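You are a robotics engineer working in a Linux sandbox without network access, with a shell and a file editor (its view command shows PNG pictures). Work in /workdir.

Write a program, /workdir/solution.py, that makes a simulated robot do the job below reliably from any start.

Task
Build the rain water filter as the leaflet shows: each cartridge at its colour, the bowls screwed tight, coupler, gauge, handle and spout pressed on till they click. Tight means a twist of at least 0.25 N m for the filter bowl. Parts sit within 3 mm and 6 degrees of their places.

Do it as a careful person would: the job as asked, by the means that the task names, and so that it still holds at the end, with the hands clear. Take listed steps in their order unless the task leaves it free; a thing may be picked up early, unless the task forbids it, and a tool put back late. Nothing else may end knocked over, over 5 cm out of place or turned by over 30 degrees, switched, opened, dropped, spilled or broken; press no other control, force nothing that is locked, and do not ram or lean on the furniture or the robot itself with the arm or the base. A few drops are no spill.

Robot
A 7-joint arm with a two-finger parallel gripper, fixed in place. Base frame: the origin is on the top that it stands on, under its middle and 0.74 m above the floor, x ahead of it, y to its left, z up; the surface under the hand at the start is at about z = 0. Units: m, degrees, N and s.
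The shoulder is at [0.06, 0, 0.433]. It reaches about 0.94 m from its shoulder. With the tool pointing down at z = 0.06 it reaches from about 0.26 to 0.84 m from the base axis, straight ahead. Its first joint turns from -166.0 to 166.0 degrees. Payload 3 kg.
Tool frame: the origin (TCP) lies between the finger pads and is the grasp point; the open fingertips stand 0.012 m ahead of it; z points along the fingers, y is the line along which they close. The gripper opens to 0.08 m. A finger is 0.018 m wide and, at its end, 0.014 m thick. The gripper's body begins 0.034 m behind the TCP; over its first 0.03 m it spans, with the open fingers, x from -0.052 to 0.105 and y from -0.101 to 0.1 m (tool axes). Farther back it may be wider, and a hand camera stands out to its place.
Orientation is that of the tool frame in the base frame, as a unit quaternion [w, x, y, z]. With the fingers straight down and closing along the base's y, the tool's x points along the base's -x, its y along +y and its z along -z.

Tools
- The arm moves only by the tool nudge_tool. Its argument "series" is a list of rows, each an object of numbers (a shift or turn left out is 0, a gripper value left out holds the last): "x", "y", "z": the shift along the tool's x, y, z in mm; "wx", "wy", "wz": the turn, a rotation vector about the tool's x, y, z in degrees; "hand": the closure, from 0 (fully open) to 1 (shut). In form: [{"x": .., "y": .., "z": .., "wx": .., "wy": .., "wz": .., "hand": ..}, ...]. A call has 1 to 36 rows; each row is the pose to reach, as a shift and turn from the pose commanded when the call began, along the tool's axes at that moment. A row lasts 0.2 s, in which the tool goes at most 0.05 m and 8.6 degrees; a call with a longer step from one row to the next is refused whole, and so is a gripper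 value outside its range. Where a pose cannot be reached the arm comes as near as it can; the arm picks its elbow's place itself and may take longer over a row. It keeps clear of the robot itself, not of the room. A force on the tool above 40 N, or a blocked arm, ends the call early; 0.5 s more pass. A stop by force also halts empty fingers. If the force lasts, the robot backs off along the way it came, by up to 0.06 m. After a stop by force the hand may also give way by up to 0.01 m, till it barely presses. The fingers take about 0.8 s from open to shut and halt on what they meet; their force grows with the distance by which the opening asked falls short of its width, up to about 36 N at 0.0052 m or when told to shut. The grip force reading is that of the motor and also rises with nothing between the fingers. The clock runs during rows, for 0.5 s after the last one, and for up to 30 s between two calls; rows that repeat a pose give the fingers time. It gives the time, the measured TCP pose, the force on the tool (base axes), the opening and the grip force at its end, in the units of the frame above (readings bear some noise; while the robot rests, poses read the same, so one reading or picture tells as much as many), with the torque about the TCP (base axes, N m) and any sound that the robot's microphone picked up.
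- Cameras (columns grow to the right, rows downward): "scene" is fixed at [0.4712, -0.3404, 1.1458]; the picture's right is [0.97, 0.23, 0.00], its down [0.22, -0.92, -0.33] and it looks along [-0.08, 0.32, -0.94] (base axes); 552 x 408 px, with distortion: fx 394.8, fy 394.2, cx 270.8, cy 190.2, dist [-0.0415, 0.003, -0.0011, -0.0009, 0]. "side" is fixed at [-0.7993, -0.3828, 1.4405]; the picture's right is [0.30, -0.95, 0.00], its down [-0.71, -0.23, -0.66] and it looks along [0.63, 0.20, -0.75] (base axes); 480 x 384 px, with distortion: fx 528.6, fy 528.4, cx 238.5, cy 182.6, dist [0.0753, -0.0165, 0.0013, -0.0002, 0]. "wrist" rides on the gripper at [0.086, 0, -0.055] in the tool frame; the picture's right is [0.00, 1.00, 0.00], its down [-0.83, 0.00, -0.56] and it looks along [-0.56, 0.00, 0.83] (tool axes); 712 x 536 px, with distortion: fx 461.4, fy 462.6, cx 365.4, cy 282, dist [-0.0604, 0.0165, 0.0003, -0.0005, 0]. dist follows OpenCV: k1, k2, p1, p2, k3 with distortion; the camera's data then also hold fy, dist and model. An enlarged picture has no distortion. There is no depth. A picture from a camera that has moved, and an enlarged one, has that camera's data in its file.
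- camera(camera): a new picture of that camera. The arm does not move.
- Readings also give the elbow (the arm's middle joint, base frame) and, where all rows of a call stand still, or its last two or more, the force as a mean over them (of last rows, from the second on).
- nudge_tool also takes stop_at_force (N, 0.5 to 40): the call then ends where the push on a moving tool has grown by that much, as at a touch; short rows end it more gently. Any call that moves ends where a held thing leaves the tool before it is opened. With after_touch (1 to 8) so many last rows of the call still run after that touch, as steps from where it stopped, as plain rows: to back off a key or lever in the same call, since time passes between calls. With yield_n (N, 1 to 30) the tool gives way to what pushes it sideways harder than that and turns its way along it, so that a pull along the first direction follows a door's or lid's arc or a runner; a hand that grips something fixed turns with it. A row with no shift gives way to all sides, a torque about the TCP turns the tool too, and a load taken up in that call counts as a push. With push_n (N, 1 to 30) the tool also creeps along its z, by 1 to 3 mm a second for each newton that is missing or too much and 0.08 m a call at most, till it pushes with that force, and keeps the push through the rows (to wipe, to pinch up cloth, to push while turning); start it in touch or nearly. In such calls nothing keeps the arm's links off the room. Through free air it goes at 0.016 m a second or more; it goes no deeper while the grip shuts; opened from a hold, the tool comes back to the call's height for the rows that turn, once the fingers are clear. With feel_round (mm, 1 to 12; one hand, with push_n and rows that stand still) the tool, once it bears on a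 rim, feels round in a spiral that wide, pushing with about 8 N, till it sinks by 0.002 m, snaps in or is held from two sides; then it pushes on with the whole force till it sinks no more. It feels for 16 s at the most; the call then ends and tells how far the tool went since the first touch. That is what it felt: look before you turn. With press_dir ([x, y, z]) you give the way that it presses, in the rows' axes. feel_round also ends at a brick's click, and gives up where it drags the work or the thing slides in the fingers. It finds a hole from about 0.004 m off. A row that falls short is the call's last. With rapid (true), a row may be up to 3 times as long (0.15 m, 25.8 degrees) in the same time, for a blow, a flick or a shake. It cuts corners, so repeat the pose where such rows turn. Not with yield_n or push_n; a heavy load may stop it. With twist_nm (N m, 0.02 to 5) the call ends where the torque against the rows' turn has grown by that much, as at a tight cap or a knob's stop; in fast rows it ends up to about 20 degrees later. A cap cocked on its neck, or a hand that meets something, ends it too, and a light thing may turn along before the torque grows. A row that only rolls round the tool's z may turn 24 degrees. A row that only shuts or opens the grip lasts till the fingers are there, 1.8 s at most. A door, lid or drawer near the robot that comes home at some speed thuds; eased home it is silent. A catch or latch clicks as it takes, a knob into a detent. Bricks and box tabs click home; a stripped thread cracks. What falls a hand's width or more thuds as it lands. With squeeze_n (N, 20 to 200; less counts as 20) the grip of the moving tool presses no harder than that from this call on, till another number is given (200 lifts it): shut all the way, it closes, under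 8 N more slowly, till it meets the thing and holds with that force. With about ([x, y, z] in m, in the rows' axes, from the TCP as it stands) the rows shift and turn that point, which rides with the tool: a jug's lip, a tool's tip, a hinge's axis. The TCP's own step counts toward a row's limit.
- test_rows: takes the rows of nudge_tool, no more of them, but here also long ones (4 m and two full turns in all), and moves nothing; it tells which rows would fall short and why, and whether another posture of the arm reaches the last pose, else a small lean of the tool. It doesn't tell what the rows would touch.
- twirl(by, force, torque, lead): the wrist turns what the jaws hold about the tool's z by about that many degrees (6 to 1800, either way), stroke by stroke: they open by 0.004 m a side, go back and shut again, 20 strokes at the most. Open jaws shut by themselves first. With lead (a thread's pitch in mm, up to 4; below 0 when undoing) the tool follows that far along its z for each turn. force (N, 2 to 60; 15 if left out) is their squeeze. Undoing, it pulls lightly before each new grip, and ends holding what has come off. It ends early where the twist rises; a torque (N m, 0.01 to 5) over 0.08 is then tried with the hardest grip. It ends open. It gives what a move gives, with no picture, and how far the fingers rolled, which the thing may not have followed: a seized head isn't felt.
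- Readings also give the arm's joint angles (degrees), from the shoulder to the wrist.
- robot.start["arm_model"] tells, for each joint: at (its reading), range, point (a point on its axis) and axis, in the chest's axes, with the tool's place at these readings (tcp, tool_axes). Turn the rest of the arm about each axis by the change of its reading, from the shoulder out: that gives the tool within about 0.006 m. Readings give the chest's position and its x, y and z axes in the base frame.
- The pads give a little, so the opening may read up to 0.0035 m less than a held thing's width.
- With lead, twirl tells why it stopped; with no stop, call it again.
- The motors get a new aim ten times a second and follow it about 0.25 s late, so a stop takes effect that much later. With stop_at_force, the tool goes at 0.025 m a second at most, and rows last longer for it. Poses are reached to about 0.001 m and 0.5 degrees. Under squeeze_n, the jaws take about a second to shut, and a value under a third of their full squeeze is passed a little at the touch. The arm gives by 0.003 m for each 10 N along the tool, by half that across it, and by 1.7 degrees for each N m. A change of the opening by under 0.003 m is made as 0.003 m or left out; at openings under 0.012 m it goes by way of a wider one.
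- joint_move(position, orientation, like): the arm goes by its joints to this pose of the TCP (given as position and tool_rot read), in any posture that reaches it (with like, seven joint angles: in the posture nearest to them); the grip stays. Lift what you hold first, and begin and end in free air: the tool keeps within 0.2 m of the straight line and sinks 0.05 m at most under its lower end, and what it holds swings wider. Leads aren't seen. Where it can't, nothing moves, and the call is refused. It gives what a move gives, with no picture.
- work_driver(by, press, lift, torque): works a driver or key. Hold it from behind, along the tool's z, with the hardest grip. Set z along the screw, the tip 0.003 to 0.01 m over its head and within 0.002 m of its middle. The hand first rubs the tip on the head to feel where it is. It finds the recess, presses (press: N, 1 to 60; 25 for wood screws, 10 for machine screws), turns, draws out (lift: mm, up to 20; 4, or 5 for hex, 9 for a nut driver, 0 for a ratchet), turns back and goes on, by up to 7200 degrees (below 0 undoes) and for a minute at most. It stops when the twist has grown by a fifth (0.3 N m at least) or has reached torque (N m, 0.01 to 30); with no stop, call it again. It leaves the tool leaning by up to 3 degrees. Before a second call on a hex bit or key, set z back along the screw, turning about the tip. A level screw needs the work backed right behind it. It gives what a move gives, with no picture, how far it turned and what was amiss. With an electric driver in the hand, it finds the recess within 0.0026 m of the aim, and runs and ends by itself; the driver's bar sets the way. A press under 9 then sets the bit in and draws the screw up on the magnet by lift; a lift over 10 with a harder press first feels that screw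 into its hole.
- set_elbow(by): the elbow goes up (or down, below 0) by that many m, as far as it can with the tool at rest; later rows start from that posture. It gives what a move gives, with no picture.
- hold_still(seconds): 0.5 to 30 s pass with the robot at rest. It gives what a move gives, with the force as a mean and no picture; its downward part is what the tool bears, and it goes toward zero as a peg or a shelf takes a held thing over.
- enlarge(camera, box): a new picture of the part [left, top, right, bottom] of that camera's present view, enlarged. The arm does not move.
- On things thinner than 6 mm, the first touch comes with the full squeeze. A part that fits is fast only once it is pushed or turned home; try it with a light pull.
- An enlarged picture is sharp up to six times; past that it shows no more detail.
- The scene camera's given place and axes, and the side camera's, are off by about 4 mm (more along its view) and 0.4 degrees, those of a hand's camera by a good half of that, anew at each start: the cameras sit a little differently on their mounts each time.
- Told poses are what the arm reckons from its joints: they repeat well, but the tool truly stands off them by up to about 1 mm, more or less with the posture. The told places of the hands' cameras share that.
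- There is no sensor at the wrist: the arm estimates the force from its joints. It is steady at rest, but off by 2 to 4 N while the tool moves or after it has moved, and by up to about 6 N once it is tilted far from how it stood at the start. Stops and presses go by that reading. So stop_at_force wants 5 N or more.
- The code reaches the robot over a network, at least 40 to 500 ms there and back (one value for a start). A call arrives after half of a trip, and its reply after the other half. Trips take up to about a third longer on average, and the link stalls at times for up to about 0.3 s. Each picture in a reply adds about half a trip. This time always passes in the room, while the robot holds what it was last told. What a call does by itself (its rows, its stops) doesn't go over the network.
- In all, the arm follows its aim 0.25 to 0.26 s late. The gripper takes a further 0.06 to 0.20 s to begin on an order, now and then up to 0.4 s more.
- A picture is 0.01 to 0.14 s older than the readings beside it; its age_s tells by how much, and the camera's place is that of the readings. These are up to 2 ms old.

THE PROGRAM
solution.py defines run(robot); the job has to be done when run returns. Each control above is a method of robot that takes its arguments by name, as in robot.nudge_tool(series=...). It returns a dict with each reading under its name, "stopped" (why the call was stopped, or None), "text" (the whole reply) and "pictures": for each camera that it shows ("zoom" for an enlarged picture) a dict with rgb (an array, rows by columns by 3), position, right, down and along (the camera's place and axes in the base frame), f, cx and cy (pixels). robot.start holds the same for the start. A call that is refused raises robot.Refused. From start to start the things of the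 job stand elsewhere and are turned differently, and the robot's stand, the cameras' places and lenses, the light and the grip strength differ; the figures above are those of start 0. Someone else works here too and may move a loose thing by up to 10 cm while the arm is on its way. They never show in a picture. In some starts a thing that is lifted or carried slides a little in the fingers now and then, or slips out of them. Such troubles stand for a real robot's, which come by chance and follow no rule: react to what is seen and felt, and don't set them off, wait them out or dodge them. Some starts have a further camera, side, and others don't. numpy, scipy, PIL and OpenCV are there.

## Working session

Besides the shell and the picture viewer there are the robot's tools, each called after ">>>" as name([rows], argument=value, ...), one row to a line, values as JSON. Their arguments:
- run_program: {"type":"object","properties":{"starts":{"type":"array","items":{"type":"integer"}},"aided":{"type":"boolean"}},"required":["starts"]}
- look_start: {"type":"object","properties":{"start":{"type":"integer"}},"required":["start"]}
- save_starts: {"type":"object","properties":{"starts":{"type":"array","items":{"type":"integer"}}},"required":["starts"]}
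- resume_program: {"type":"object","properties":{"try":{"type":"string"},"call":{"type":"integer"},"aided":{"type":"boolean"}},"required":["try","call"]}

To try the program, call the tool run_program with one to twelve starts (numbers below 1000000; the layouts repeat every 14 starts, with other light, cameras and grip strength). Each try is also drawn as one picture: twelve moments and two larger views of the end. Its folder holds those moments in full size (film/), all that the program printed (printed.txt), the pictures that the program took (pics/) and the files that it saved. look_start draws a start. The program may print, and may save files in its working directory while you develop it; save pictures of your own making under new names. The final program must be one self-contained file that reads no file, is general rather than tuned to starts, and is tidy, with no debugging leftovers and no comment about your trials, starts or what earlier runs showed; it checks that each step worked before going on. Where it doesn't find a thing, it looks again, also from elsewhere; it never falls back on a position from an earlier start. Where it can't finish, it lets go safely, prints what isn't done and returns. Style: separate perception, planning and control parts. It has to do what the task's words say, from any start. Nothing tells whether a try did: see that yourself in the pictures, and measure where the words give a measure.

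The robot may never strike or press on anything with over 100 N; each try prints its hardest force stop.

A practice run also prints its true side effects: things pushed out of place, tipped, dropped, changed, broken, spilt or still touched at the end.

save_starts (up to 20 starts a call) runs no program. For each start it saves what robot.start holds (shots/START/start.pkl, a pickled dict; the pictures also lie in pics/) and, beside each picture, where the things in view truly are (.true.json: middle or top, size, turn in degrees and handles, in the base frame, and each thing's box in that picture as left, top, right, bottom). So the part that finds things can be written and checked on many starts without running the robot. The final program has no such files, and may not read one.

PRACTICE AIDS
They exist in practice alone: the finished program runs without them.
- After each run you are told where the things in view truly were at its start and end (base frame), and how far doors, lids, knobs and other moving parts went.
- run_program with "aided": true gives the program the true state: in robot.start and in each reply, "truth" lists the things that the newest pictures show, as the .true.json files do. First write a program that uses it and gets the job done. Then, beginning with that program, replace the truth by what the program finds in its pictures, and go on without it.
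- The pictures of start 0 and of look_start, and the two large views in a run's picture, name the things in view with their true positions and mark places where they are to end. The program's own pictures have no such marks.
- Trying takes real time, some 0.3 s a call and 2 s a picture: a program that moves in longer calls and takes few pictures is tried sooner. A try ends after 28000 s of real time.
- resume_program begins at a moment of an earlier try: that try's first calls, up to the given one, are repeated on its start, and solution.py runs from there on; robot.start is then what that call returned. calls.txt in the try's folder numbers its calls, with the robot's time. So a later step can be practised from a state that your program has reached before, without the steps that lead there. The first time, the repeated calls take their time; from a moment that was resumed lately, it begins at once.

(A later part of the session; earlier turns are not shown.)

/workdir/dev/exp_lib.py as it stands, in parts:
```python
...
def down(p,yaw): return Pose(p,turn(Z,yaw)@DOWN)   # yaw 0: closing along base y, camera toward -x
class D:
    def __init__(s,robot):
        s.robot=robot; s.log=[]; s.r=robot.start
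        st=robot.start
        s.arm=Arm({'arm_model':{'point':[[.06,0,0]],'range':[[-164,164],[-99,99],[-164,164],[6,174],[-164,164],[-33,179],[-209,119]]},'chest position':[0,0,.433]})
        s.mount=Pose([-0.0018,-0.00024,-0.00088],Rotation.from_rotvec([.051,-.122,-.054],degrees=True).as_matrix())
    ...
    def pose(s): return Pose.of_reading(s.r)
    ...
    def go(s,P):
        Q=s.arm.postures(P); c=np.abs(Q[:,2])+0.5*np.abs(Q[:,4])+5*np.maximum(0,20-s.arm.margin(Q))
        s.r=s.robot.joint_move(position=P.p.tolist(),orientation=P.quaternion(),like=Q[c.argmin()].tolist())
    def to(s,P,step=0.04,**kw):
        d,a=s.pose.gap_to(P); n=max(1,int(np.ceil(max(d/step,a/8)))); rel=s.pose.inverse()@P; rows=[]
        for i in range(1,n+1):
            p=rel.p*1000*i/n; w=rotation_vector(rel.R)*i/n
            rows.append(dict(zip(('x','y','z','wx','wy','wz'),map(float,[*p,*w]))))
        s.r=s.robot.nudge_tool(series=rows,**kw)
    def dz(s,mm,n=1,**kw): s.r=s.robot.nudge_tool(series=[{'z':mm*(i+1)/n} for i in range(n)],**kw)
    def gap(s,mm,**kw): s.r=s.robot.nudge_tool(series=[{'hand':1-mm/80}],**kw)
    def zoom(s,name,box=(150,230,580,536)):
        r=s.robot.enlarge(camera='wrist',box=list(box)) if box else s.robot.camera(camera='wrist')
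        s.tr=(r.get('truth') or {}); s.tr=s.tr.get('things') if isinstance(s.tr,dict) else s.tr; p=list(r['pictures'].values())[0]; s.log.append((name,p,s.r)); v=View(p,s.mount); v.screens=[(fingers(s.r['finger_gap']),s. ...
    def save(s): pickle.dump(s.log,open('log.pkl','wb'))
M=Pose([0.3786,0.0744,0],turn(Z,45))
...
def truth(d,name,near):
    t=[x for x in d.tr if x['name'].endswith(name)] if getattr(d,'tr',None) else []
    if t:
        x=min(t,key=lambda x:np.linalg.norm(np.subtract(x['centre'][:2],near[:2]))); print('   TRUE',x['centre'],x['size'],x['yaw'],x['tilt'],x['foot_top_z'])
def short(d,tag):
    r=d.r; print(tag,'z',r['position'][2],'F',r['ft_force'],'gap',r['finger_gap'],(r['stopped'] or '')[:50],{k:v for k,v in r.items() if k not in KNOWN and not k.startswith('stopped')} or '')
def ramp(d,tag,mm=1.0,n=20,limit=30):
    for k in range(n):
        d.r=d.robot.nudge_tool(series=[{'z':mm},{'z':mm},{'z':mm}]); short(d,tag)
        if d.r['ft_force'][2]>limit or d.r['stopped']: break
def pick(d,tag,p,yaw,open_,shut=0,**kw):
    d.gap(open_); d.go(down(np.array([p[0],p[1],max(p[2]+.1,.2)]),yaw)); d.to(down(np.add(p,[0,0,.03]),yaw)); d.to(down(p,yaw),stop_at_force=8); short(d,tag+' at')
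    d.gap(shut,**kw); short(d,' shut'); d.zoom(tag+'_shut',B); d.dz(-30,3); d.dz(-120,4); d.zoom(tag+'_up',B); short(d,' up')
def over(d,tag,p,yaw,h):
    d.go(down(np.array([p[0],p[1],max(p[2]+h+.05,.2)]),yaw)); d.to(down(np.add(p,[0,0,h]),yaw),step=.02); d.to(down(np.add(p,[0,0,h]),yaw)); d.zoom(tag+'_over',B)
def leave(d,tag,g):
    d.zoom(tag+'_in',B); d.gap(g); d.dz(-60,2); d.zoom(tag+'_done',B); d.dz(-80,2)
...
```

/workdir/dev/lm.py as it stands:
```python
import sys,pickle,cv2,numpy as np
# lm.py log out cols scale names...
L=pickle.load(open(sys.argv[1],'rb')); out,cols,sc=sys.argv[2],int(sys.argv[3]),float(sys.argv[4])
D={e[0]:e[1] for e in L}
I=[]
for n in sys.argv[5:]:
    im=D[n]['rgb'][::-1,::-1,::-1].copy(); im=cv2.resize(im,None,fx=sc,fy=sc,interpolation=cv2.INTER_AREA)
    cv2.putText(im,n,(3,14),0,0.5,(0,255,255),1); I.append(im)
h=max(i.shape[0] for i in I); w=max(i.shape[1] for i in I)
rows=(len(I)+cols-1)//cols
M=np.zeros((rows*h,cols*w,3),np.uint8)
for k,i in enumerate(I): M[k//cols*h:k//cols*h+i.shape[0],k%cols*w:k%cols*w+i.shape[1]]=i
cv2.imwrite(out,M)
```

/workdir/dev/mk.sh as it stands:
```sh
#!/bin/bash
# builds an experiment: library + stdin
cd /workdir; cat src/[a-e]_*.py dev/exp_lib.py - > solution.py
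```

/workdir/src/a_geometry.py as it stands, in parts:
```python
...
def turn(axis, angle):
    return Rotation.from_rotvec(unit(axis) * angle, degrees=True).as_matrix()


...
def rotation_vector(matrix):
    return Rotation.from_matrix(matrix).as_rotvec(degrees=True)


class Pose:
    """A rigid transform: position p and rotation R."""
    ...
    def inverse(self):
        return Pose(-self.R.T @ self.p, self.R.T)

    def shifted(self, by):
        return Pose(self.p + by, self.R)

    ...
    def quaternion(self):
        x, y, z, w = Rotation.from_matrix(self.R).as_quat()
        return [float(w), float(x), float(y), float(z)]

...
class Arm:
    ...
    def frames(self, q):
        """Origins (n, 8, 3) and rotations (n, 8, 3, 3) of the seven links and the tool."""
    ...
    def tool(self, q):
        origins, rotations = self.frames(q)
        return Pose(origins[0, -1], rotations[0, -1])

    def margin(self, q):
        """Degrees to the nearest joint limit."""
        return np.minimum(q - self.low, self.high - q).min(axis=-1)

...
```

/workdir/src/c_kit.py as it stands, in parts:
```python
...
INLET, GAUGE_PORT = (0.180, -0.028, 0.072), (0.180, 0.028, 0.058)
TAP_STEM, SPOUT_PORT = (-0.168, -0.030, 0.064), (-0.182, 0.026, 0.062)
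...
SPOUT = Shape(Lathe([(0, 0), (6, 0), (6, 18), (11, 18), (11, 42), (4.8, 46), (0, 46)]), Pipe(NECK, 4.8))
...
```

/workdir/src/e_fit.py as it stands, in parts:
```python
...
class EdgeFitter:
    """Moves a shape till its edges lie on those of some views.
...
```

View /tmp/m.png

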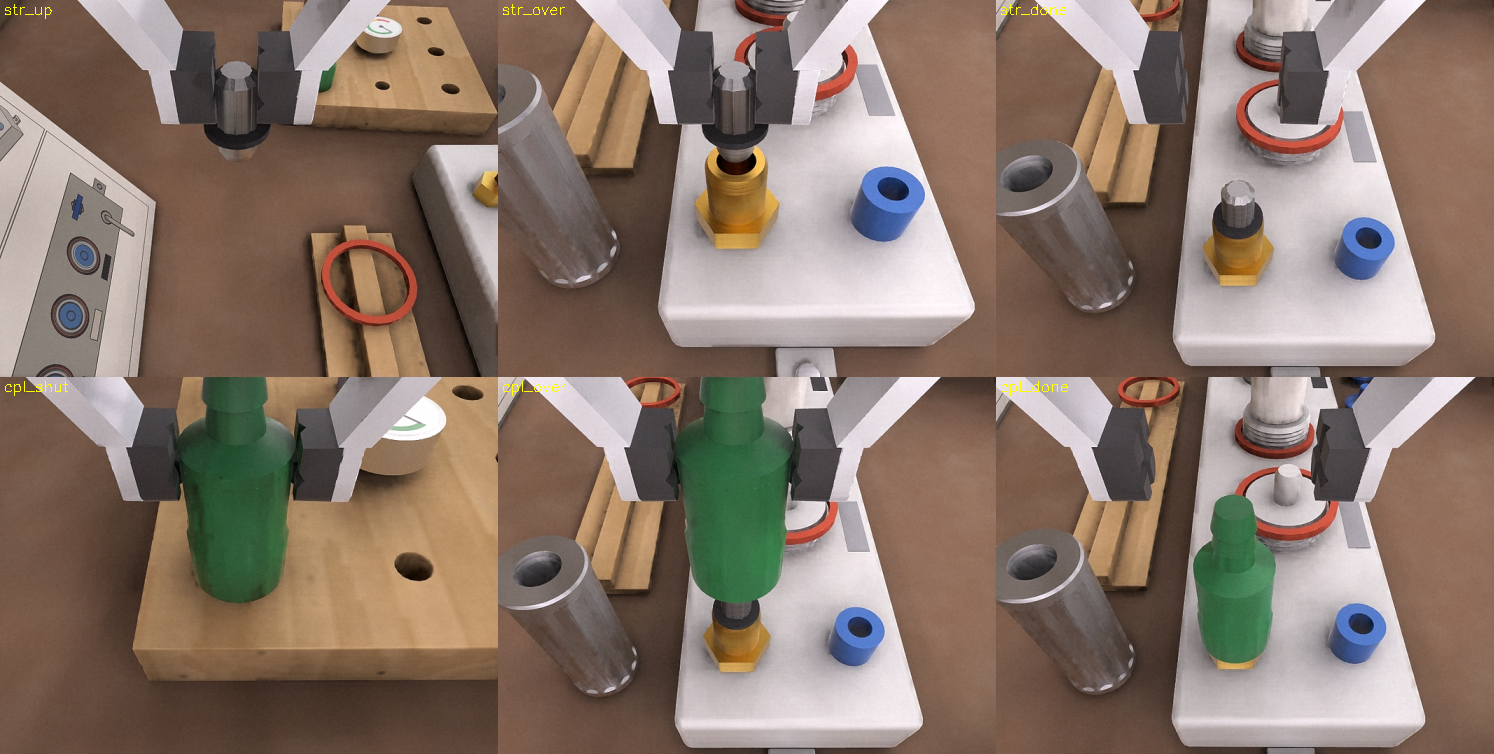

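```bash
cd /workdir && python3 - <<'E'
s=open('/workdir/dev/exp_lib.py').read()
s=s.replace("""        s.r=s.robot.joint_move(position=P.p.tolist(),orientation=P.quaternion(),like=Q[c.argmin()].tolist())
""","""        s.goq(Q[c.argmin()])
    def goq(s,q,depth=0):
        P=s.arm.tool(q)
        try: s.r=s.robot.joint_move(position=P.p.tolist(),orientation=P.quaternion(),like=list(map(float,q)))
        except s.robot.Refused as e:
            q0=np.array(s.r['joint angles']); path=s.arm.frames(np.linspace(q0,q,20))[0][:,-1]
            print('refused',e,q0,np.round(q,1),'z',np.round(path[:,2].min(),3),path[0,2].round(3),path[-1,2].round(3))
            if depth>2: raise
            s.goq((q0+q)/2,depth+1); s.goq(q,depth+1)
""")
open('/workdir/dev/exp_lib.py','w').write(s)
E
dev/mk.sh <<'E'
def run(robot):
    d=D(robot); d.r=robot.hold_still(seconds=.5)
    H=Pose([.157,-.234,0],turn(Z,-140))
    def at(P,z): return M([P[0],P[1],z])
    d.go(down([.4,-.1,.3],-140))
    p=at(GAUGE_PORT,.076); d.go(down(p+[0,0,.2],-135))
    # hand body would meet the coupler when closing across; close along the manifold instead
    d.zoom('gau_hi',B); d.to(down(p+[0,0,.06],-135)); d.zoom('gau_over',B); d.to(down(p+[0,0,.03],-135),stop_at_force=6); short(d,'g'); d.dz(35,2,stop_at_force=6); ramp(d,'gau',2,12,32); leave(d,'gau',50); truth(d,'gauge',p); d.save()
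E
```

```text
(no output)
```

```bash
cd /workdir && dev/mk.sh <<'E'
def run(robot):
    d=D(robot); d.r=robot.hold_still(seconds=.5)
    H=Pose([.157,-.234,0],turn(Z,-140))
    def at(P,z): return M([P[0],P[1],z])
    d.go(down([.4,-.1,.3],-140))
    p=at(GAUGE_PORT,.076); d.go(down(p+[0,0,.2],-95))
    d.to(down(p+[0,0,.06],-95)); d.to(down(p+[0,0,.025],-95),stop_at_force=6); short(d,'g'); d.zoom('gau_over',B); d.dz(30,2,stop_at_force=6); ramp(d,'gau',2,12,32); leave(d,'gau',50); truth(d,'gauge',p); d.save()
    # handle: lengthwise, then set down on the table, then across
    pick(d,'han',H([.062,0,.054]),-50,60); q=np.array([.33,-.165,.030]); over(d,'hs',q,45,.02); d.dz(25,stop_at_force=6); leave(d,'hs',60); truth(d,'handle',q)
    pick(d,'han2',q,-45,24); p=at(TAP_STEM,.082); over(d,'han',p,45,.025); d.dz(30,2,stop_at_force=6); ramp(d,'han',2,12,32); leave(d,'han',24); truth(d,'handle',p); d.save()
    pick(d,'spo',H([.066,.062,.007+.137]),40,26); truth(d,'spout',H([.062,.062,0])); p=at(np.add(SPOUT_PORT,[0,.004,0]),.044+.137); over(d,'spo',p,-45,.025); truth(d,'spout',p); d.save()
E
```

```text
(no output)
```

>>> resume_program(try="014_start4", call=195, aided=true)

```text
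start 4: the program ran to its end; ended at 362 s after 98 calls; force stops 0; side effects: wf spout is still touched; picture: runs/015_start4/film.png
truly, at the start (base frame, m): bowl seal middle [0.512, 0.045, 0.018], turned -135.0 degrees; mesh cartridge middle [0.575, 0.121, 0.045], turned -112.0 degrees; cartridge plug middle [0.322, -0.165, 0.014], turned 64.0 degrees; bowl seal middle [0.445, -0.023, 0.018], turned -135.0 degrees; sediment cartridge middle [0.628, 0.212, 0.045], turned -161.0 degrees; cartridge plug middle [0.239, 0.068, 0.014], turned -138.0 degrees; bowl seal middle [0.378, -0.09, 0.018], turned -135.0 degrees; carbon cartridge middle [0.479, 0.328, 0.045], turned 58.0 degrees; cartridge plug middle [0.181, 0.027, 0.014], turned 85.0 degrees; inlet strainer middle [0.451, -0.133, 0.014], turned 86.0 degrees; filter bowl middle [0.586, 0.452, 0.029], turned -118.0 degrees; filter bowl middle [0.657, 0.328, 0.065], turned -110.0 degrees; filter bowl middle [0.771, 0.4, 0.029], turned 101.0 degrees; hose coupler middle [0.245, -0.241, 0.062], turned -140.0 degrees; pressure gauge middle [0.157, -0.234, 0.028], turned -140.0 degrees; tap handle middle [0.11, -0.274, 0.041], turned -140.0 degrees
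truly, at the end (base frame, m): bowl seal middle [0.445, 0.142, 0.056], turned -134.0 degrees; mesh cartridge middle [0.575, 0.121, 0.045], turned -112.0 degrees; cartridge plug middle [0.38, 0.074, 0.152], turned 3.0 degrees; bowl seal middle [0.379, 0.075, 0.042], turned -136.0 degrees; sediment cartridge middle [0.379, 0.074, 0.103], turned 153.0 degrees; cartridge plug middle [0.239, 0.068, 0.014], turned -138.0 degrees; bowl seal middle [0.379, -0.09, 0.018], turned -135.0 degrees; carbon cartridge middle [0.479, 0.328, 0.045], turned 58.0 degrees; cartridge plug middle [0.181, 0.027, 0.014], turned 85.0 degrees; inlet strainer middle [0.525, 0.182, 0.076], turned 79.0 degrees; filter bowl middle [0.586, 0.452, 0.029], turned -118.0 degrees; filter bowl middle [0.657, 0.328, 0.065], turned -110.0 degrees; filter bowl middle [0.771, 0.4, 0.029], turned 101.0 degrees; hose coupler middle [0.525, 0.182, 0.087], turned -135.0 degrees; pressure gauge middle [0.486, 0.221, 0.061], turned -94.0 degrees; tap handle middle [0.281, -0.066, 0.068], turned 45.0 degrees
 162.   21.9  40.8 107.8] [109.5  21.7 -80.6 139.1  32.9  42.1  99. ] z 0.222 0.3 0.276
g z 0.1008 F [0.7, 0.2, 1.6] gap 0.0392  
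gau z 0.0759 F [-2.9, 2.5, 4.3] gap 0.0392  
gau z 0.0758 F [-4.4, 1.8, 9.9] gap 0.0392  
gau z 0.0758 F [-7.6, 1.5, 15.7] gap 0.0392  
gau z 0.0758 F [-8.0, 0.5, 21.4] gap 0.0392  
gau z 0.0758 F [-9.7, 0.1, 26.7] gap 0.0392  
gau z 0.0753 F [-10.7, -0.1, 31.2] gap 0.0392  
gau z 0.0749 F [-12.0, -0.8, 35.6] gap 0.0394  
   TRUE [0.486, 0.221, 0.061] [0.04, 0.04, 0.038] -94.0 0 [0.042, 0.08]
han at z 0.0543 F [0.4, 0.6, 0.5] gap 0.0603  
 shut z 0.0543 F [0.5, 0.5, 0.5] gap 0.0453  
 up z 0.2038 F [0.7, 0.0, -0.2] gap 0.0453  
refused it found no way there; nothing moved [-125.1   14.8   53.4  148.3  151.2  -25.7 -176.1] [-33.2  -6.1   2.1 171.    0.8  15.2 -77. ] z 0.199 0.204 0.2
refused it found no way there; nothing moved [-125.1   14.8   53.4  148.3  151.2  -25.7 -176.1] [ -79.2    4.3   27.7  159.6   76.    -5.3 -126.6] z 0.199 0.204 0.212
   TRUE [0.33, -0.164, 0.016] [0.046, 0.016, 0.032] -45.0 0 [0.0, 0.032]
han2 at z 0.0301 F [0.9, 1.0, 1.7] gap 0.0242  
 shut z 0.03 F [0.9, 0.9, 1.7] gap 0.0084  
 up z 0.181 F [0.5, 0.1, -0.3] gap 0.0084  
refused it found no way there; nothing moved [-35.3  -0.9   4.  170.4   0.5  10.5  12.8] [  43.7   10.7  -69.3  157.2 -151.6  -21.4   83. ] z 0.181 0.181 0.2
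refused it found no way there; nothing moved [  3.1   4.8 -31.6 163.7 -76.1  -5.3  48.4] [  43.7   10.7  -69.3  157.2 -151.6  -21.4   83. ] z 0.19 0.192 0.2
han z 0.0822 F [2.2, -0.6, 4.2] gap 0.0084  
han z 0.0822 F [1.9, -0.9, 10.9] gap 0.0084  
han z 0.0822 F [1.5, -1.6, 17.6] gap 0.0084  
han z 0.0822 F [1.0, -2.0, 24.1] gap 0.0084  
han z 0.0822 F [0.3, -2.4, 30.3] gap 0.0084  
han z 0.0822 F [-0.7, -3.4, 36.7] gap 0.0084  
   TRUE [0.281, -0.066, 0.068] [0.046, 0.016, 0.032] 45.0 0 [0.052, 0.084]
spo at z 0.1441 F [0.4, 0.3, 1.2] gap 0.0242  
 shut z 0.144 F [-0.1, 0.6, 3.0] gap 0.009  
 up z 0.2943 F [1.6, -0.6, -1.0] gap 0.009  
refused it found no way there; nothing moved [ -70.5  -24.    -5.4  166.2   -4.    37.8 -112.1] [ -52.3  -18.1   32.4  166.5 -160.8  -30.3 -173. ] z 0.254 0.295 0.256
refused it found no way there; nothing moved [ -58.9  -20.7   11.   166.1  -84.1    4.7 -141.2] [ -52.3  -18.1   32.4  166.5 -160.8  -30.3 -173. ] z 0.254 0.31 0.256
refused it found no way there; nothing moved [ -58.9  -20.7   11.   166.1  -84.1    4.7 -141.2] [ -55.6  -19.4   21.7  166.3 -122.5  -12.8 -157.1] z 0.272 0.31 0.272
```

```bash
cd /workdir && head -3 runs/015_start4/printed.txt; tail -3 runs/015_start4/printed.txt; grep -n "" runs/015_start4/calls.txt | sed -n '195,300p' | cut -d: -f2 | tr '\n' ';' ; python3 dev/lm.py runs/015_start4/log.pkl /tmp/m.png 4 0.55 gau_over gau_done han_shut hs_done han2_up han_over han_done spo_shut spo_up spo_over
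```

```text
refused it found no way there; nothing moved [ -19.7   13.7  -57.6  153.8 -147.1  -21.9 -147.4] [-49.6 -25.2  37.1 161.9  23.   41.  107. ] z 0.191 0.192 0.3
refused it found no way there; nothing moved [ -19.7   13.7  -57.6  153.8 -147.1  -21.9 -147.4] [-34.6  -5.7 -10.3 157.9 -62.    9.6 -20.2] z 0.191 0.192 0.273
refused it found no way there; nothing moved [ -25.8    4.   -35.5  156.1 -103.4   -6.3  -85.2] [-34.6  -5.7 -10.3 157.9 -62.    9.6 -20.2] z 0.217 0.217 0.273
refused it found no way there; nothing moved [ -70.5  -24.    -5.4  166.2   -4.    37.8 -112.1] [ -52.3  -18.1   32.4  166.5 -160.8  -30.3 -173. ] z 0.254 0.295 0.256
refused it found no way there; nothing moved [ -58.9  -20.7   11.   166.1  -84.1    4.7 -141.2] [ -52.3  -18.1   32.4  166.5 -160.8  -30.3 -173. ] z 0.254 0.31 0.256
refused it found no way there; nothing moved [ -58.9  -20.7   11.   166.1  -84.1    4.7 -141.2] [ -55.6  -19.4   21.7  166.3 -122.5  -12.8 -157.1] z 0.272 0.31 0.272
195 238.7 s enlarge;196 239.9 s hold_still;197 242.4 s joint_move;198 244.0 s joint_move;199 245.6 s joint_move;200 249.6 s joint_move;201 252.7 s joint_move;202 255.7 s joint_move;203 257.2 s nudge_tool;204 259.2 s nudge_tool;205 259.3 s enlarge;206 261.4 s nudge_tool;207 262.6 s nudge_tool;208 263.8 s nudge_tool;209 265.0 s nudge_tool;210 266.2 s nudge_tool;211 267.4 s nudge_tool;212 268.6 s nudge_tool;213 269.8 s nudge_tool;214 269.9 s enlarge;215 271.4 s nudge_tool;216 272.4 s nudge_tool;217 272.5 s enlarge;218 273.8 s nudge_tool;219 274.8 s nudge_tool;220 282.0 s joint_move;221 283.3 s nudge_tool;222 285.1 s nudge_tool;223 286.8 s nudge_tool;224 286.9 s enlarge;225 288.1 s nudge_tool;226 289.6 s nudge_tool;227 289.6 s enlarge;228 291.6 s joint_move;229 293.3 s joint_move;230 296.3 s joint_move;231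 298.5 s nudge_tool;232 299.3 s nudge_tool;233 299.4 s enlarge;234 301.3 s nudge_tool;235 301.4 s enlarge;236 302.5 s nudge_tool;237 303.5 s nudge_tool;238 303.6 s enlarge;239 304.7 s nudge_tool;240 305.9 s nudge_tool;241 308.8 s joint_move;242 310.2 s nudge_tool;243 312.0 s nudge_tool;244 313.2 s nudge_tool;245 313.3 s enlarge;246 314.6 s nudge_tool;247 316.0 s nudge_tool;248 316.1 s enlarge;249 319.1 s joint_move;250 320.9 s joint_move;251 322.5 s joint_move;252 324.2 s nudge_tool;253 325.0 s nudge_tool;254 325.1 s enlarge;255 327.1 s nudge_tool;256 328.3 s nudge_tool;257 329.5 s nudge_tool;258 330.7 s nudge_tool;259 331.9 s nudge_tool;260 333.1 s nudge_tool;261 334.3 s nudge_tool;262 334.4 s enlarge;263 335.9 s nudge_tool;264 337.0 s nudge_tool;265 337.1 s enlarge;266 339.2 s nudge_tool;267 340.1 s nudge_tool;268 345.2 s joint_move;269 346.2 s nudge_tool;270 348.0 s nudge_tool;271 349.2 s nudge_tool;272 349.4 s enlarge;273 350.7 s nudge_tool;274 352.1 s nudge_tool;275 352.2 s enlarge;276 355.1 s joint_move;277 356.6 s joint_move;278 357.9 s joint_move;279 359.6 s joint_move;280 361.0 s nudge_tool;281 361.8 s nudge_tool;282 361.9 s enlarge;
```

View /tmp/m.png

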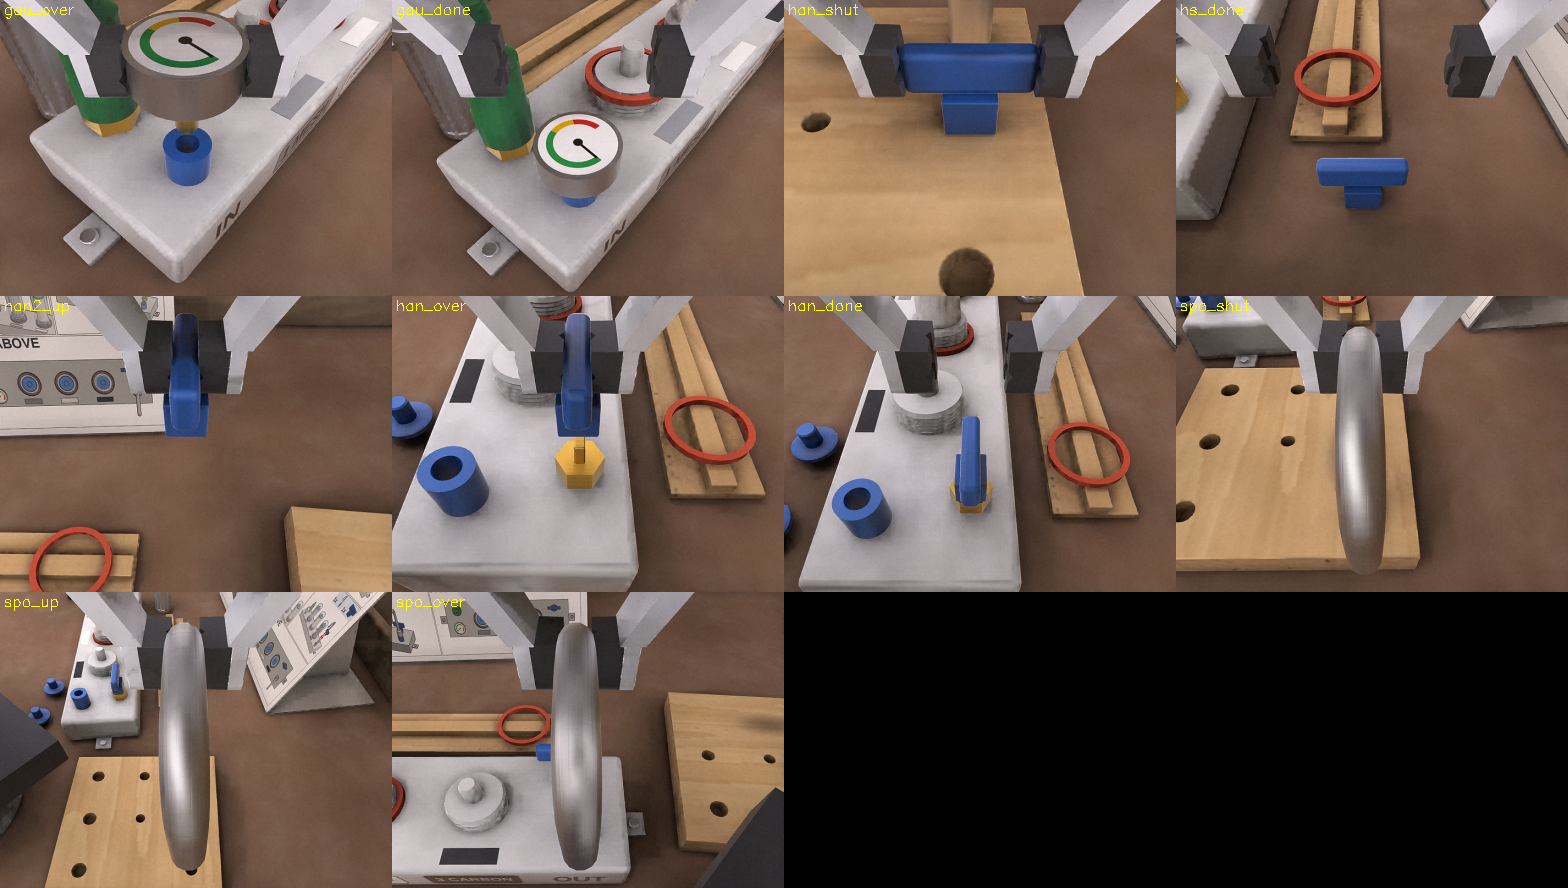

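```bash
cd /workdir
python3 - <<'E'
s=open('/workdir/dev/exp_lib.py').read()
s=s.replace("s.robot=robot; s.log","s.robot=Spy(robot); s.log")
s=s.replace("c=np.abs(Q[:,2])+0.5*np.abs(Q[:,4])+5*np.maximum(0,20-s.arm.margin(Q))","c=np.abs(Q[:,2])+np.abs(Q[:,4])+5*np.maximum(0,8-s.arm.margin(Q))")
s=s.replace("def save(s): pickle.dump(s.log,open('log.pkl','wb'))","def save(s): pickle.dump(s.log,open('log.pkl','wb')); pickle.dump(s.robot.calls,open('calls.pkl','wb'))")
s+='''class Spy:
    def __init__(s,robot): s.robot=robot; s.Refused=robot.Refused; s.calls=[]
    def __getattr__(s,name):
        def f(**kw):
            r=getattr(s.robot,name)(**kw); s.calls.append((name,kw,{k:v for k,v in r.items() if k not in('pictures','truth')}))
            if r.get('heard'): print('  HEARD',r['heard'],r.get('position'),r.get('ft_force'))
            return r
        return f
'''
open('/workdir/dev/exp_lib.py','w').write(s)
E
dev/mk.sh <<'E'
def run(robot):
    d=D(robot); d.r=robot.hold_still(seconds=.5)
    H=Pose([.157,-.234,0],turn(Z,-140))
    def at(P,z): return M([P[0],P[1],z])
    p=at(GAUGE_PORT,.076)
    d.dz(15,stop_at_force=6); ramp(d,'gau',2,10,25); d.gap(50); d.dz(-150,4)
    pick(d,'han',H([.062,0,.054]),-50,60); q=np.array([.33,-.165,.030]); over(d,'hs',q,45,.02); d.dz(25,stop_at_force=6); d.gap(60); d.dz(-120,4)
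    pick(d,'han2',q,-45,24); p=at(TAP_STEM,.082); over(d,'han',p,45,.025); d.dz(15,stop_at_force=6); ramp(d,'han',2,10,25); d.gap(24); d.dz(-150,4)
    pick(d,'spo',H([.066,.062,.007+.137]),-140,26); p=at(np.add(SPOUT_PORT,[0,.004,0]),.044+.137); over(d,'spo',p,135,.025); truth(d,'spout',p); d.save()
    v=d.zoom('spo_z',(250,100,480,400)); guess=d.pose@(down([.004,0,.137],0).inverse())
    f=EdgeFitter([v],SPOUT,guess,(.002,.002,.002,3,3,4),frame=d.pose).run(); print(f.support,f.pose.p,rotation_vector(f.pose.R),guess.p)
    d.save()
    goal=M@Pose([SPOUT_PORT[0],SPOUT_PORT[1],.044],turn(Z,90)); hold=f.pose.inverse()@d.pose
    d.to((goal@hold).shifted([0,0,.022])); d.zoom('spo_z2',(250,100,480,400)); d.dz(15,stop_at_force=6); ramp(d,'spo',2,12,30); leave(d,'spo',26); truth(d,'spout',p); d.save()
E
```

```text
(no output)
```

>>> resume_program(try="015_start4", call=205, aided=true)

```text
start 4: the program crashed; ended at 283 s after 22 calls; force stops 0; side effects: none; picture: runs/016_start4/film.png
truly, at the start (base frame, m): bowl seal middle [0.512, 0.045, 0.018], turned -135.0 degrees; mesh cartridge middle [0.575, 0.121, 0.045], turned -112.0 degrees; cartridge plug middle [0.322, -0.165, 0.014], turned 64.0 degrees; bowl seal middle [0.445, -0.023, 0.018], turned -135.0 degrees; sediment cartridge middle [0.628, 0.212, 0.045], turned -161.0 degrees; cartridge plug middle [0.239, 0.068, 0.014], turned -138.0 degrees; bowl seal middle [0.378, -0.09, 0.018], turned -135.0 degrees; carbon cartridge middle [0.479, 0.328, 0.045], turned 58.0 degrees; cartridge plug middle [0.181, 0.027, 0.014], turned 85.0 degrees; inlet strainer middle [0.451, -0.133, 0.014], turned 86.0 degrees; filter bowl middle [0.586, 0.452, 0.029], turned -118.0 degrees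; filter bowl middle [0.657, 0.328, 0.065], turned -110.0 degrees; filter bowl middle [0.771, 0.4, 0.029], turned 101.0 degrees; hose coupler middle [0.245, -0.241, 0.062], turned -140.0 degrees; pressure gauge middle [0.157, -0.234, 0.028], turned -140.0 degrees; tap handle middle [0.11, -0.274, 0.041], turned -140.0 degrees
truly, at the end (base frame, m): bowl seal middle [0.445, 0.142, 0.056], turned -134.0 degrees; mesh cartridge middle [0.575, 0.121, 0.045], turned -112.0 degrees; cartridge plug middle [0.38, 0.074, 0.152], turned 3.0 degrees; bowl seal middle [0.379, 0.075, 0.042], turned -136.0 degrees; sediment cartridge middle [0.379, 0.074, 0.103], turned 153.0 degrees; cartridge plug middle [0.239, 0.068, 0.014], turned -138.0 degrees; bowl seal middle [0.379, -0.09, 0.018], turned -135.0 degrees; carbon cartridge middle [0.479, 0.328, 0.045], turned 58.0 degrees; cartridge plug middle [0.181, 0.027, 0.014], turned 85.0 degrees; filter bowl middle [0.586, 0.452, 0.029], turned -118.0 degrees; filter bowl middle [0.657, 0.328, 0.065], turned -110.0 degrees; filter bowl middle [0.771, 0.4, 0.029], turned 101.0 degrees; hose coupler middle [0.525, 0.182, 0.087], turned -135.0 degrees; pressure gauge middle [0.486, 0.221, 0.061], turned -95.0 degrees; tap handle middle [0.11, -0.274, 0.041], turned -140.0 degrees; swan neck spout middle [0.127, -0.341, 0.085], turned -50.0 degrees
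tion=P.quaternion(),like=list(map(float,q)))
             ~~~~~~~~~~~~~~~~~~^^^^^^^^^^^^^^^^^^^^^^^^^^^^^^^^^^^^^^^^^^^^^^^^^^^^^^^^^^^^^^^^^^^^^^^^^^
  File "solution.py", line 708, in f
    r=getattr(s.robot,name)(**kw); s.calls.append((name,kw,{k:v for k,v in r.items() if k not in('pictures','truth')}))
           ~~~~~~~~~~~~^^
Refused: it found no way there; nothing moved

During handling of the above exception, another exception occurred:

Traceback (most recent call last):
  File "solution.py", line 718, in run
    pick(d,'han',H([.062,0,.054]),-50,60); q=np.array([.33,-.165,.030]); over(d,'hs',q,45,.02); d.dz(25,stop_at_force=6); d.gap(60); d.dz(-120,4)
    ~~~~^^^^^^^^^^^^^^^^^^^^^^^^^^^^^^^^^
  File "solution.py", line 697, in pick
    d.gap(open_); d.go(down(np.array([p[0],p[1],max(p[2]+.1,.2)]),yaw)); d.to(down(np.add(p,[0,0,.03]),yaw)); d.to(down(p,yaw),stop_at_force=8); short(d,tag+' at')
                  ~~~~^^^^^^^^^^^^^^^^^^^^^^^^^^^^^^^^^^^^^^^^^^^^^^^^^
  File "solution.py", line 663, in go
    s.goq(Q[c.argmin()])
    ~~~~~^^^^^^^^^^^^^^^
  File "solution.py", line 671, in goq
    s.goq((q0+q)/2,depth+1); s.goq(q,depth+1)
                             ~~~~~^^^^^^^^^^^
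  File "solution.py", line 671, in goq
    s.goq((q0+q)/2,depth+1); s.goq(q,depth+1)
                             ~~~~~^^^^^^^^^^^
  File "solution.py", line 671, in goq
    s.goq((q0+q)/2,depth+1); s.goq(q,depth+1)
                             ~~~~~^^^^^^^^^^^
  File "solution.py", line 666, in goq
    try: s.r=s.robot.joint_move(position=P.p.tolist(),orientation=P.quaternion(),like=list(map(float,q)))
             ~~~~~~~~~~~~~~~~~~^^^^^^^^^^^^^^^^^^^^^^^^^^^^^^^^^^^^^^^^^^^^^^^^^^^^^^^^^^^^^^^^^^^^^^^^^^
  File "solution.py", line 708, in f
    r=getattr(s.robot,name)(**kw); s.calls.append((name,kw,{k:v for k,v in r.items() if k not in('pictures','truth')}))
Refused: it found no way there; nothing moved
```

```bash
cd /workdir; cat runs/016_start4/printed.txt | cut -c1-170
```

```text
gau z 0.084 F [1.1, 0.6, 0.5] gap 0.0392  
gau z 0.0822 F [-0.2, 1.1, 1.3] gap 0.0392  
gau z 0.08 F [1.3, 0.5, 1.3] gap 0.0392  
gau z 0.0782 F [1.2, 0.1, 0.9] gap 0.0392  
gau z 0.0769 F [0.9, 1.1, 4.4] gap 0.0392  
gau z 0.0768 F [-0.8, 0.6, 10.2] gap 0.0392  
gau z 0.0768 F [-2.2, 0.2, 13.3] gap 0.0392  
gau z 0.0767 F [-4.3, -0.8, 19.1] gap 0.0392  
  HEARD snap [0.4862, 0.2222, 0.076] [-7.2, 0.9, 24.6]
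gau z 0.076 F [-7.2, 0.9, 24.6] gap 0.0392  {'heard': 'snap'}
gau z 0.0759 F [-7.5, 0.7, 28.7] gap 0.0392  
refused it found no way there; nothing moved [ 93.3  26.2 -61.8 138.9  42.2  35.5  92.8] [-30.3 -19.8 -66.8 173.8 -53.   22.9   5. ] z 0.199 0.216 0.2
refused it found no way there; nothing moved [ 30.2   3.  -63.2 156.5  -5.4  29.1  48.8] [-30.3 -19.8 -66.8 173.8 -53.   22.9   5. ] z 0.199 0.207 0.2
refused it found no way there; nothing moved [  1.3  -8.8 -66.7 165.2 -30.3  26.   27.5] [-30.3 -19.8 -66.8 173.8 -53.   22.9   5. ] z 0.198 0.2 0.2
refused it found no way there; nothing moved [-12.9 -15.6 -69.1 169.4 -44.3  25.2  18.1] [-30.3 -19.8 -66.8 173.8 -53.   22.9   5. ] z 0.199 0.199 0.2
Traceback (most recent call last):
  File "solution.py", line 666, in goq
    try: s.r=s.robot.joint_move(position=P.p.tolist(),orientation=P.quaternion(),like=list(map(float,q)))
             ~~~~~~~~~~~~~~~~~~^^^^^^^^^^^^^^^^^^^^^^^^^^^^^^^^^^^^^^^^^^^^^^^^^^^^^^^^^^^^^^^^^^^^^^^^^^
  File "solution.py", line 708, in f
    r=getattr(s.robot,name)(**kw); s.calls.append((name,kw,{k:v for k,v in r.items() if k not in('pictures','truth')}))
Refused: it found no way there; nothing moved

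During handling of the above exception, another exception occurred:

Traceback (most recent call last):
  File "solution.py", line 666, in goq
    try: s.r=s.robot.joint_move(position=P.p.tolist(),orientation=P.quaternion(),like=list(map(float,q)))
             ~~~~~~~~~~~~~~~~~~^^^^^^^^^^^^^^^^^^^^^^^^^^^^^^^^^^^^^^^^^^^^^^^^^^^^^^^^^^^^^^^^^^^^^^^^^^
  File "solution.py", line 708, in f
    r=getattr(s.robot,name)(**kw); s.calls.append((name,kw,{k:v for k,v in r.items() if k not in('pictures','truth')}))
Refused: it found no way there; nothing moved

During handling of the above exception, another exception occurred:

Traceback (most recent call last):
  File "solution.py", line 666, in goq
    try: s.r=s.robot.joint_move(position=P.p.tolist(),orientation=P.quaternion(),like=list(map(float,q)))
             ~~~~~~~~~~~~~~~~~~^^^^^^^^^^^^^^^^^^^^^^^^^^^^^^^^^^^^^^^^^^^^^^^^^^^^^^^^^^^^^^^^^^^^^^^^^^
  File "solution.py", line 708, in f
    r=getattr(s.robot,name)(**kw); s.calls.append((name,kw,{k:v for k,v in r.items() if k not in('pictures','truth')}))
Refused: it found no way there; nothing moved

During handling of the above exception, another exception occurred:

Traceback (most recent call last):
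  File "solution.py", line 718, in run
    pick(d,'han',H([.062,0,.054]),-50,60); q=np.array([.33,-.165,.030]); over(d,'hs',q,45,.02); d.dz(25,stop_at_force=6); d.gap(60); d.dz(-120,4)
    ~~~~^^^^^^^^^^^^^^^^^^^^^^^^^^^^^^^^^
  File "solution.py", line 697, in pick
    d.gap(open_); d.go(down(np.array([p[0],p[1],max(p[2]+.1,.2)]),yaw)); d.to(down(np.add(p,[0,0,.03]),yaw)); d.to(down(p,yaw),stop_at_force=8); short(d,tag+' at')
                  ~~~~^^^^^^^^^^^^^^^^^^^^^^^^^^^^^^^^^^^^^^^^^^^^^^^^^
  File "solution.py", line 663, in go
    s.goq(Q[c.argmin()])
    ~~~~~^^^^^^^^^^^^^^^
  File "solution.py", line 671, in goq
    s.goq((q0+q)/2,depth+1); s.goq(q,depth+1)
                             ~~~~~^^^^^^^^^^^
  File "solution.py", line 671, in goq
    s.goq((q0+q)/2,depth+1); s.goq(q,depth+1)
                             ~~~~~^^^^^^^^^^^
  File "solution.py", line 671, in goq
    s.goq((q0+q)/2,depth+1); s.goq(q,depth+1)
                             ~~~~~^^^^^^^^^^^
  File "solution.py", line 666, in goq
    try: s.r=s.robot.joint_move(position=P.p.tolist(),orientation=P.quaternion(),like=list(map(float,q)))
             ~~~~~~~~~~~~~~~~~~^^^^^^^^^^^^^^^^^^^^^^^^^^^^^^^^^^^^^^^^^^^^^^^^^^^^^^^^^^^^^^^^^^^^^^^^^^
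  File "solution.py", line 708, in f
    r=getattr(s.robot,name)(**kw); s.calls.append((name,kw,{k:v for k,v in r.items() if k not in('pictures','truth')}))
Refused: it found no way there; nothing moved
```

```bash
cd /workdir
python3 - <<'E'
import cv2,numpy as np
I=[cv2.imread(f'/workdir/shots/{i}/pics/000_scene.png') for i in range(14)]
print([i.shape for i in I])
for k,(a,b) in enumerate(((0,9),(9,14))):
    J=[cv2.putText(cv2.resize(I[i],(552,408)),str(i),(5,25),0,.8,(0,255,255),2) for i in range(a,b)]
    while len(J)%3: J.append(J[0]*0)
    cv2.imwrite(f'/tmp/m{k}.png',np.vstack([np.hstack(J[r:r+3]) for r in range(0,len(J),3)]))
E
```

```text
[(408, 552, 3), (408, 552, 3), (408, 552, 3), (408, 552, 3), (408, 552, 3), (408, 552, 3), (408, 552, 3), (408, 552, 3), (408, 552, 3), (408, 552, 3), (408, 552, 3), (408, 552, 3), (408, 552, 3), (408, 552, 3)]
```

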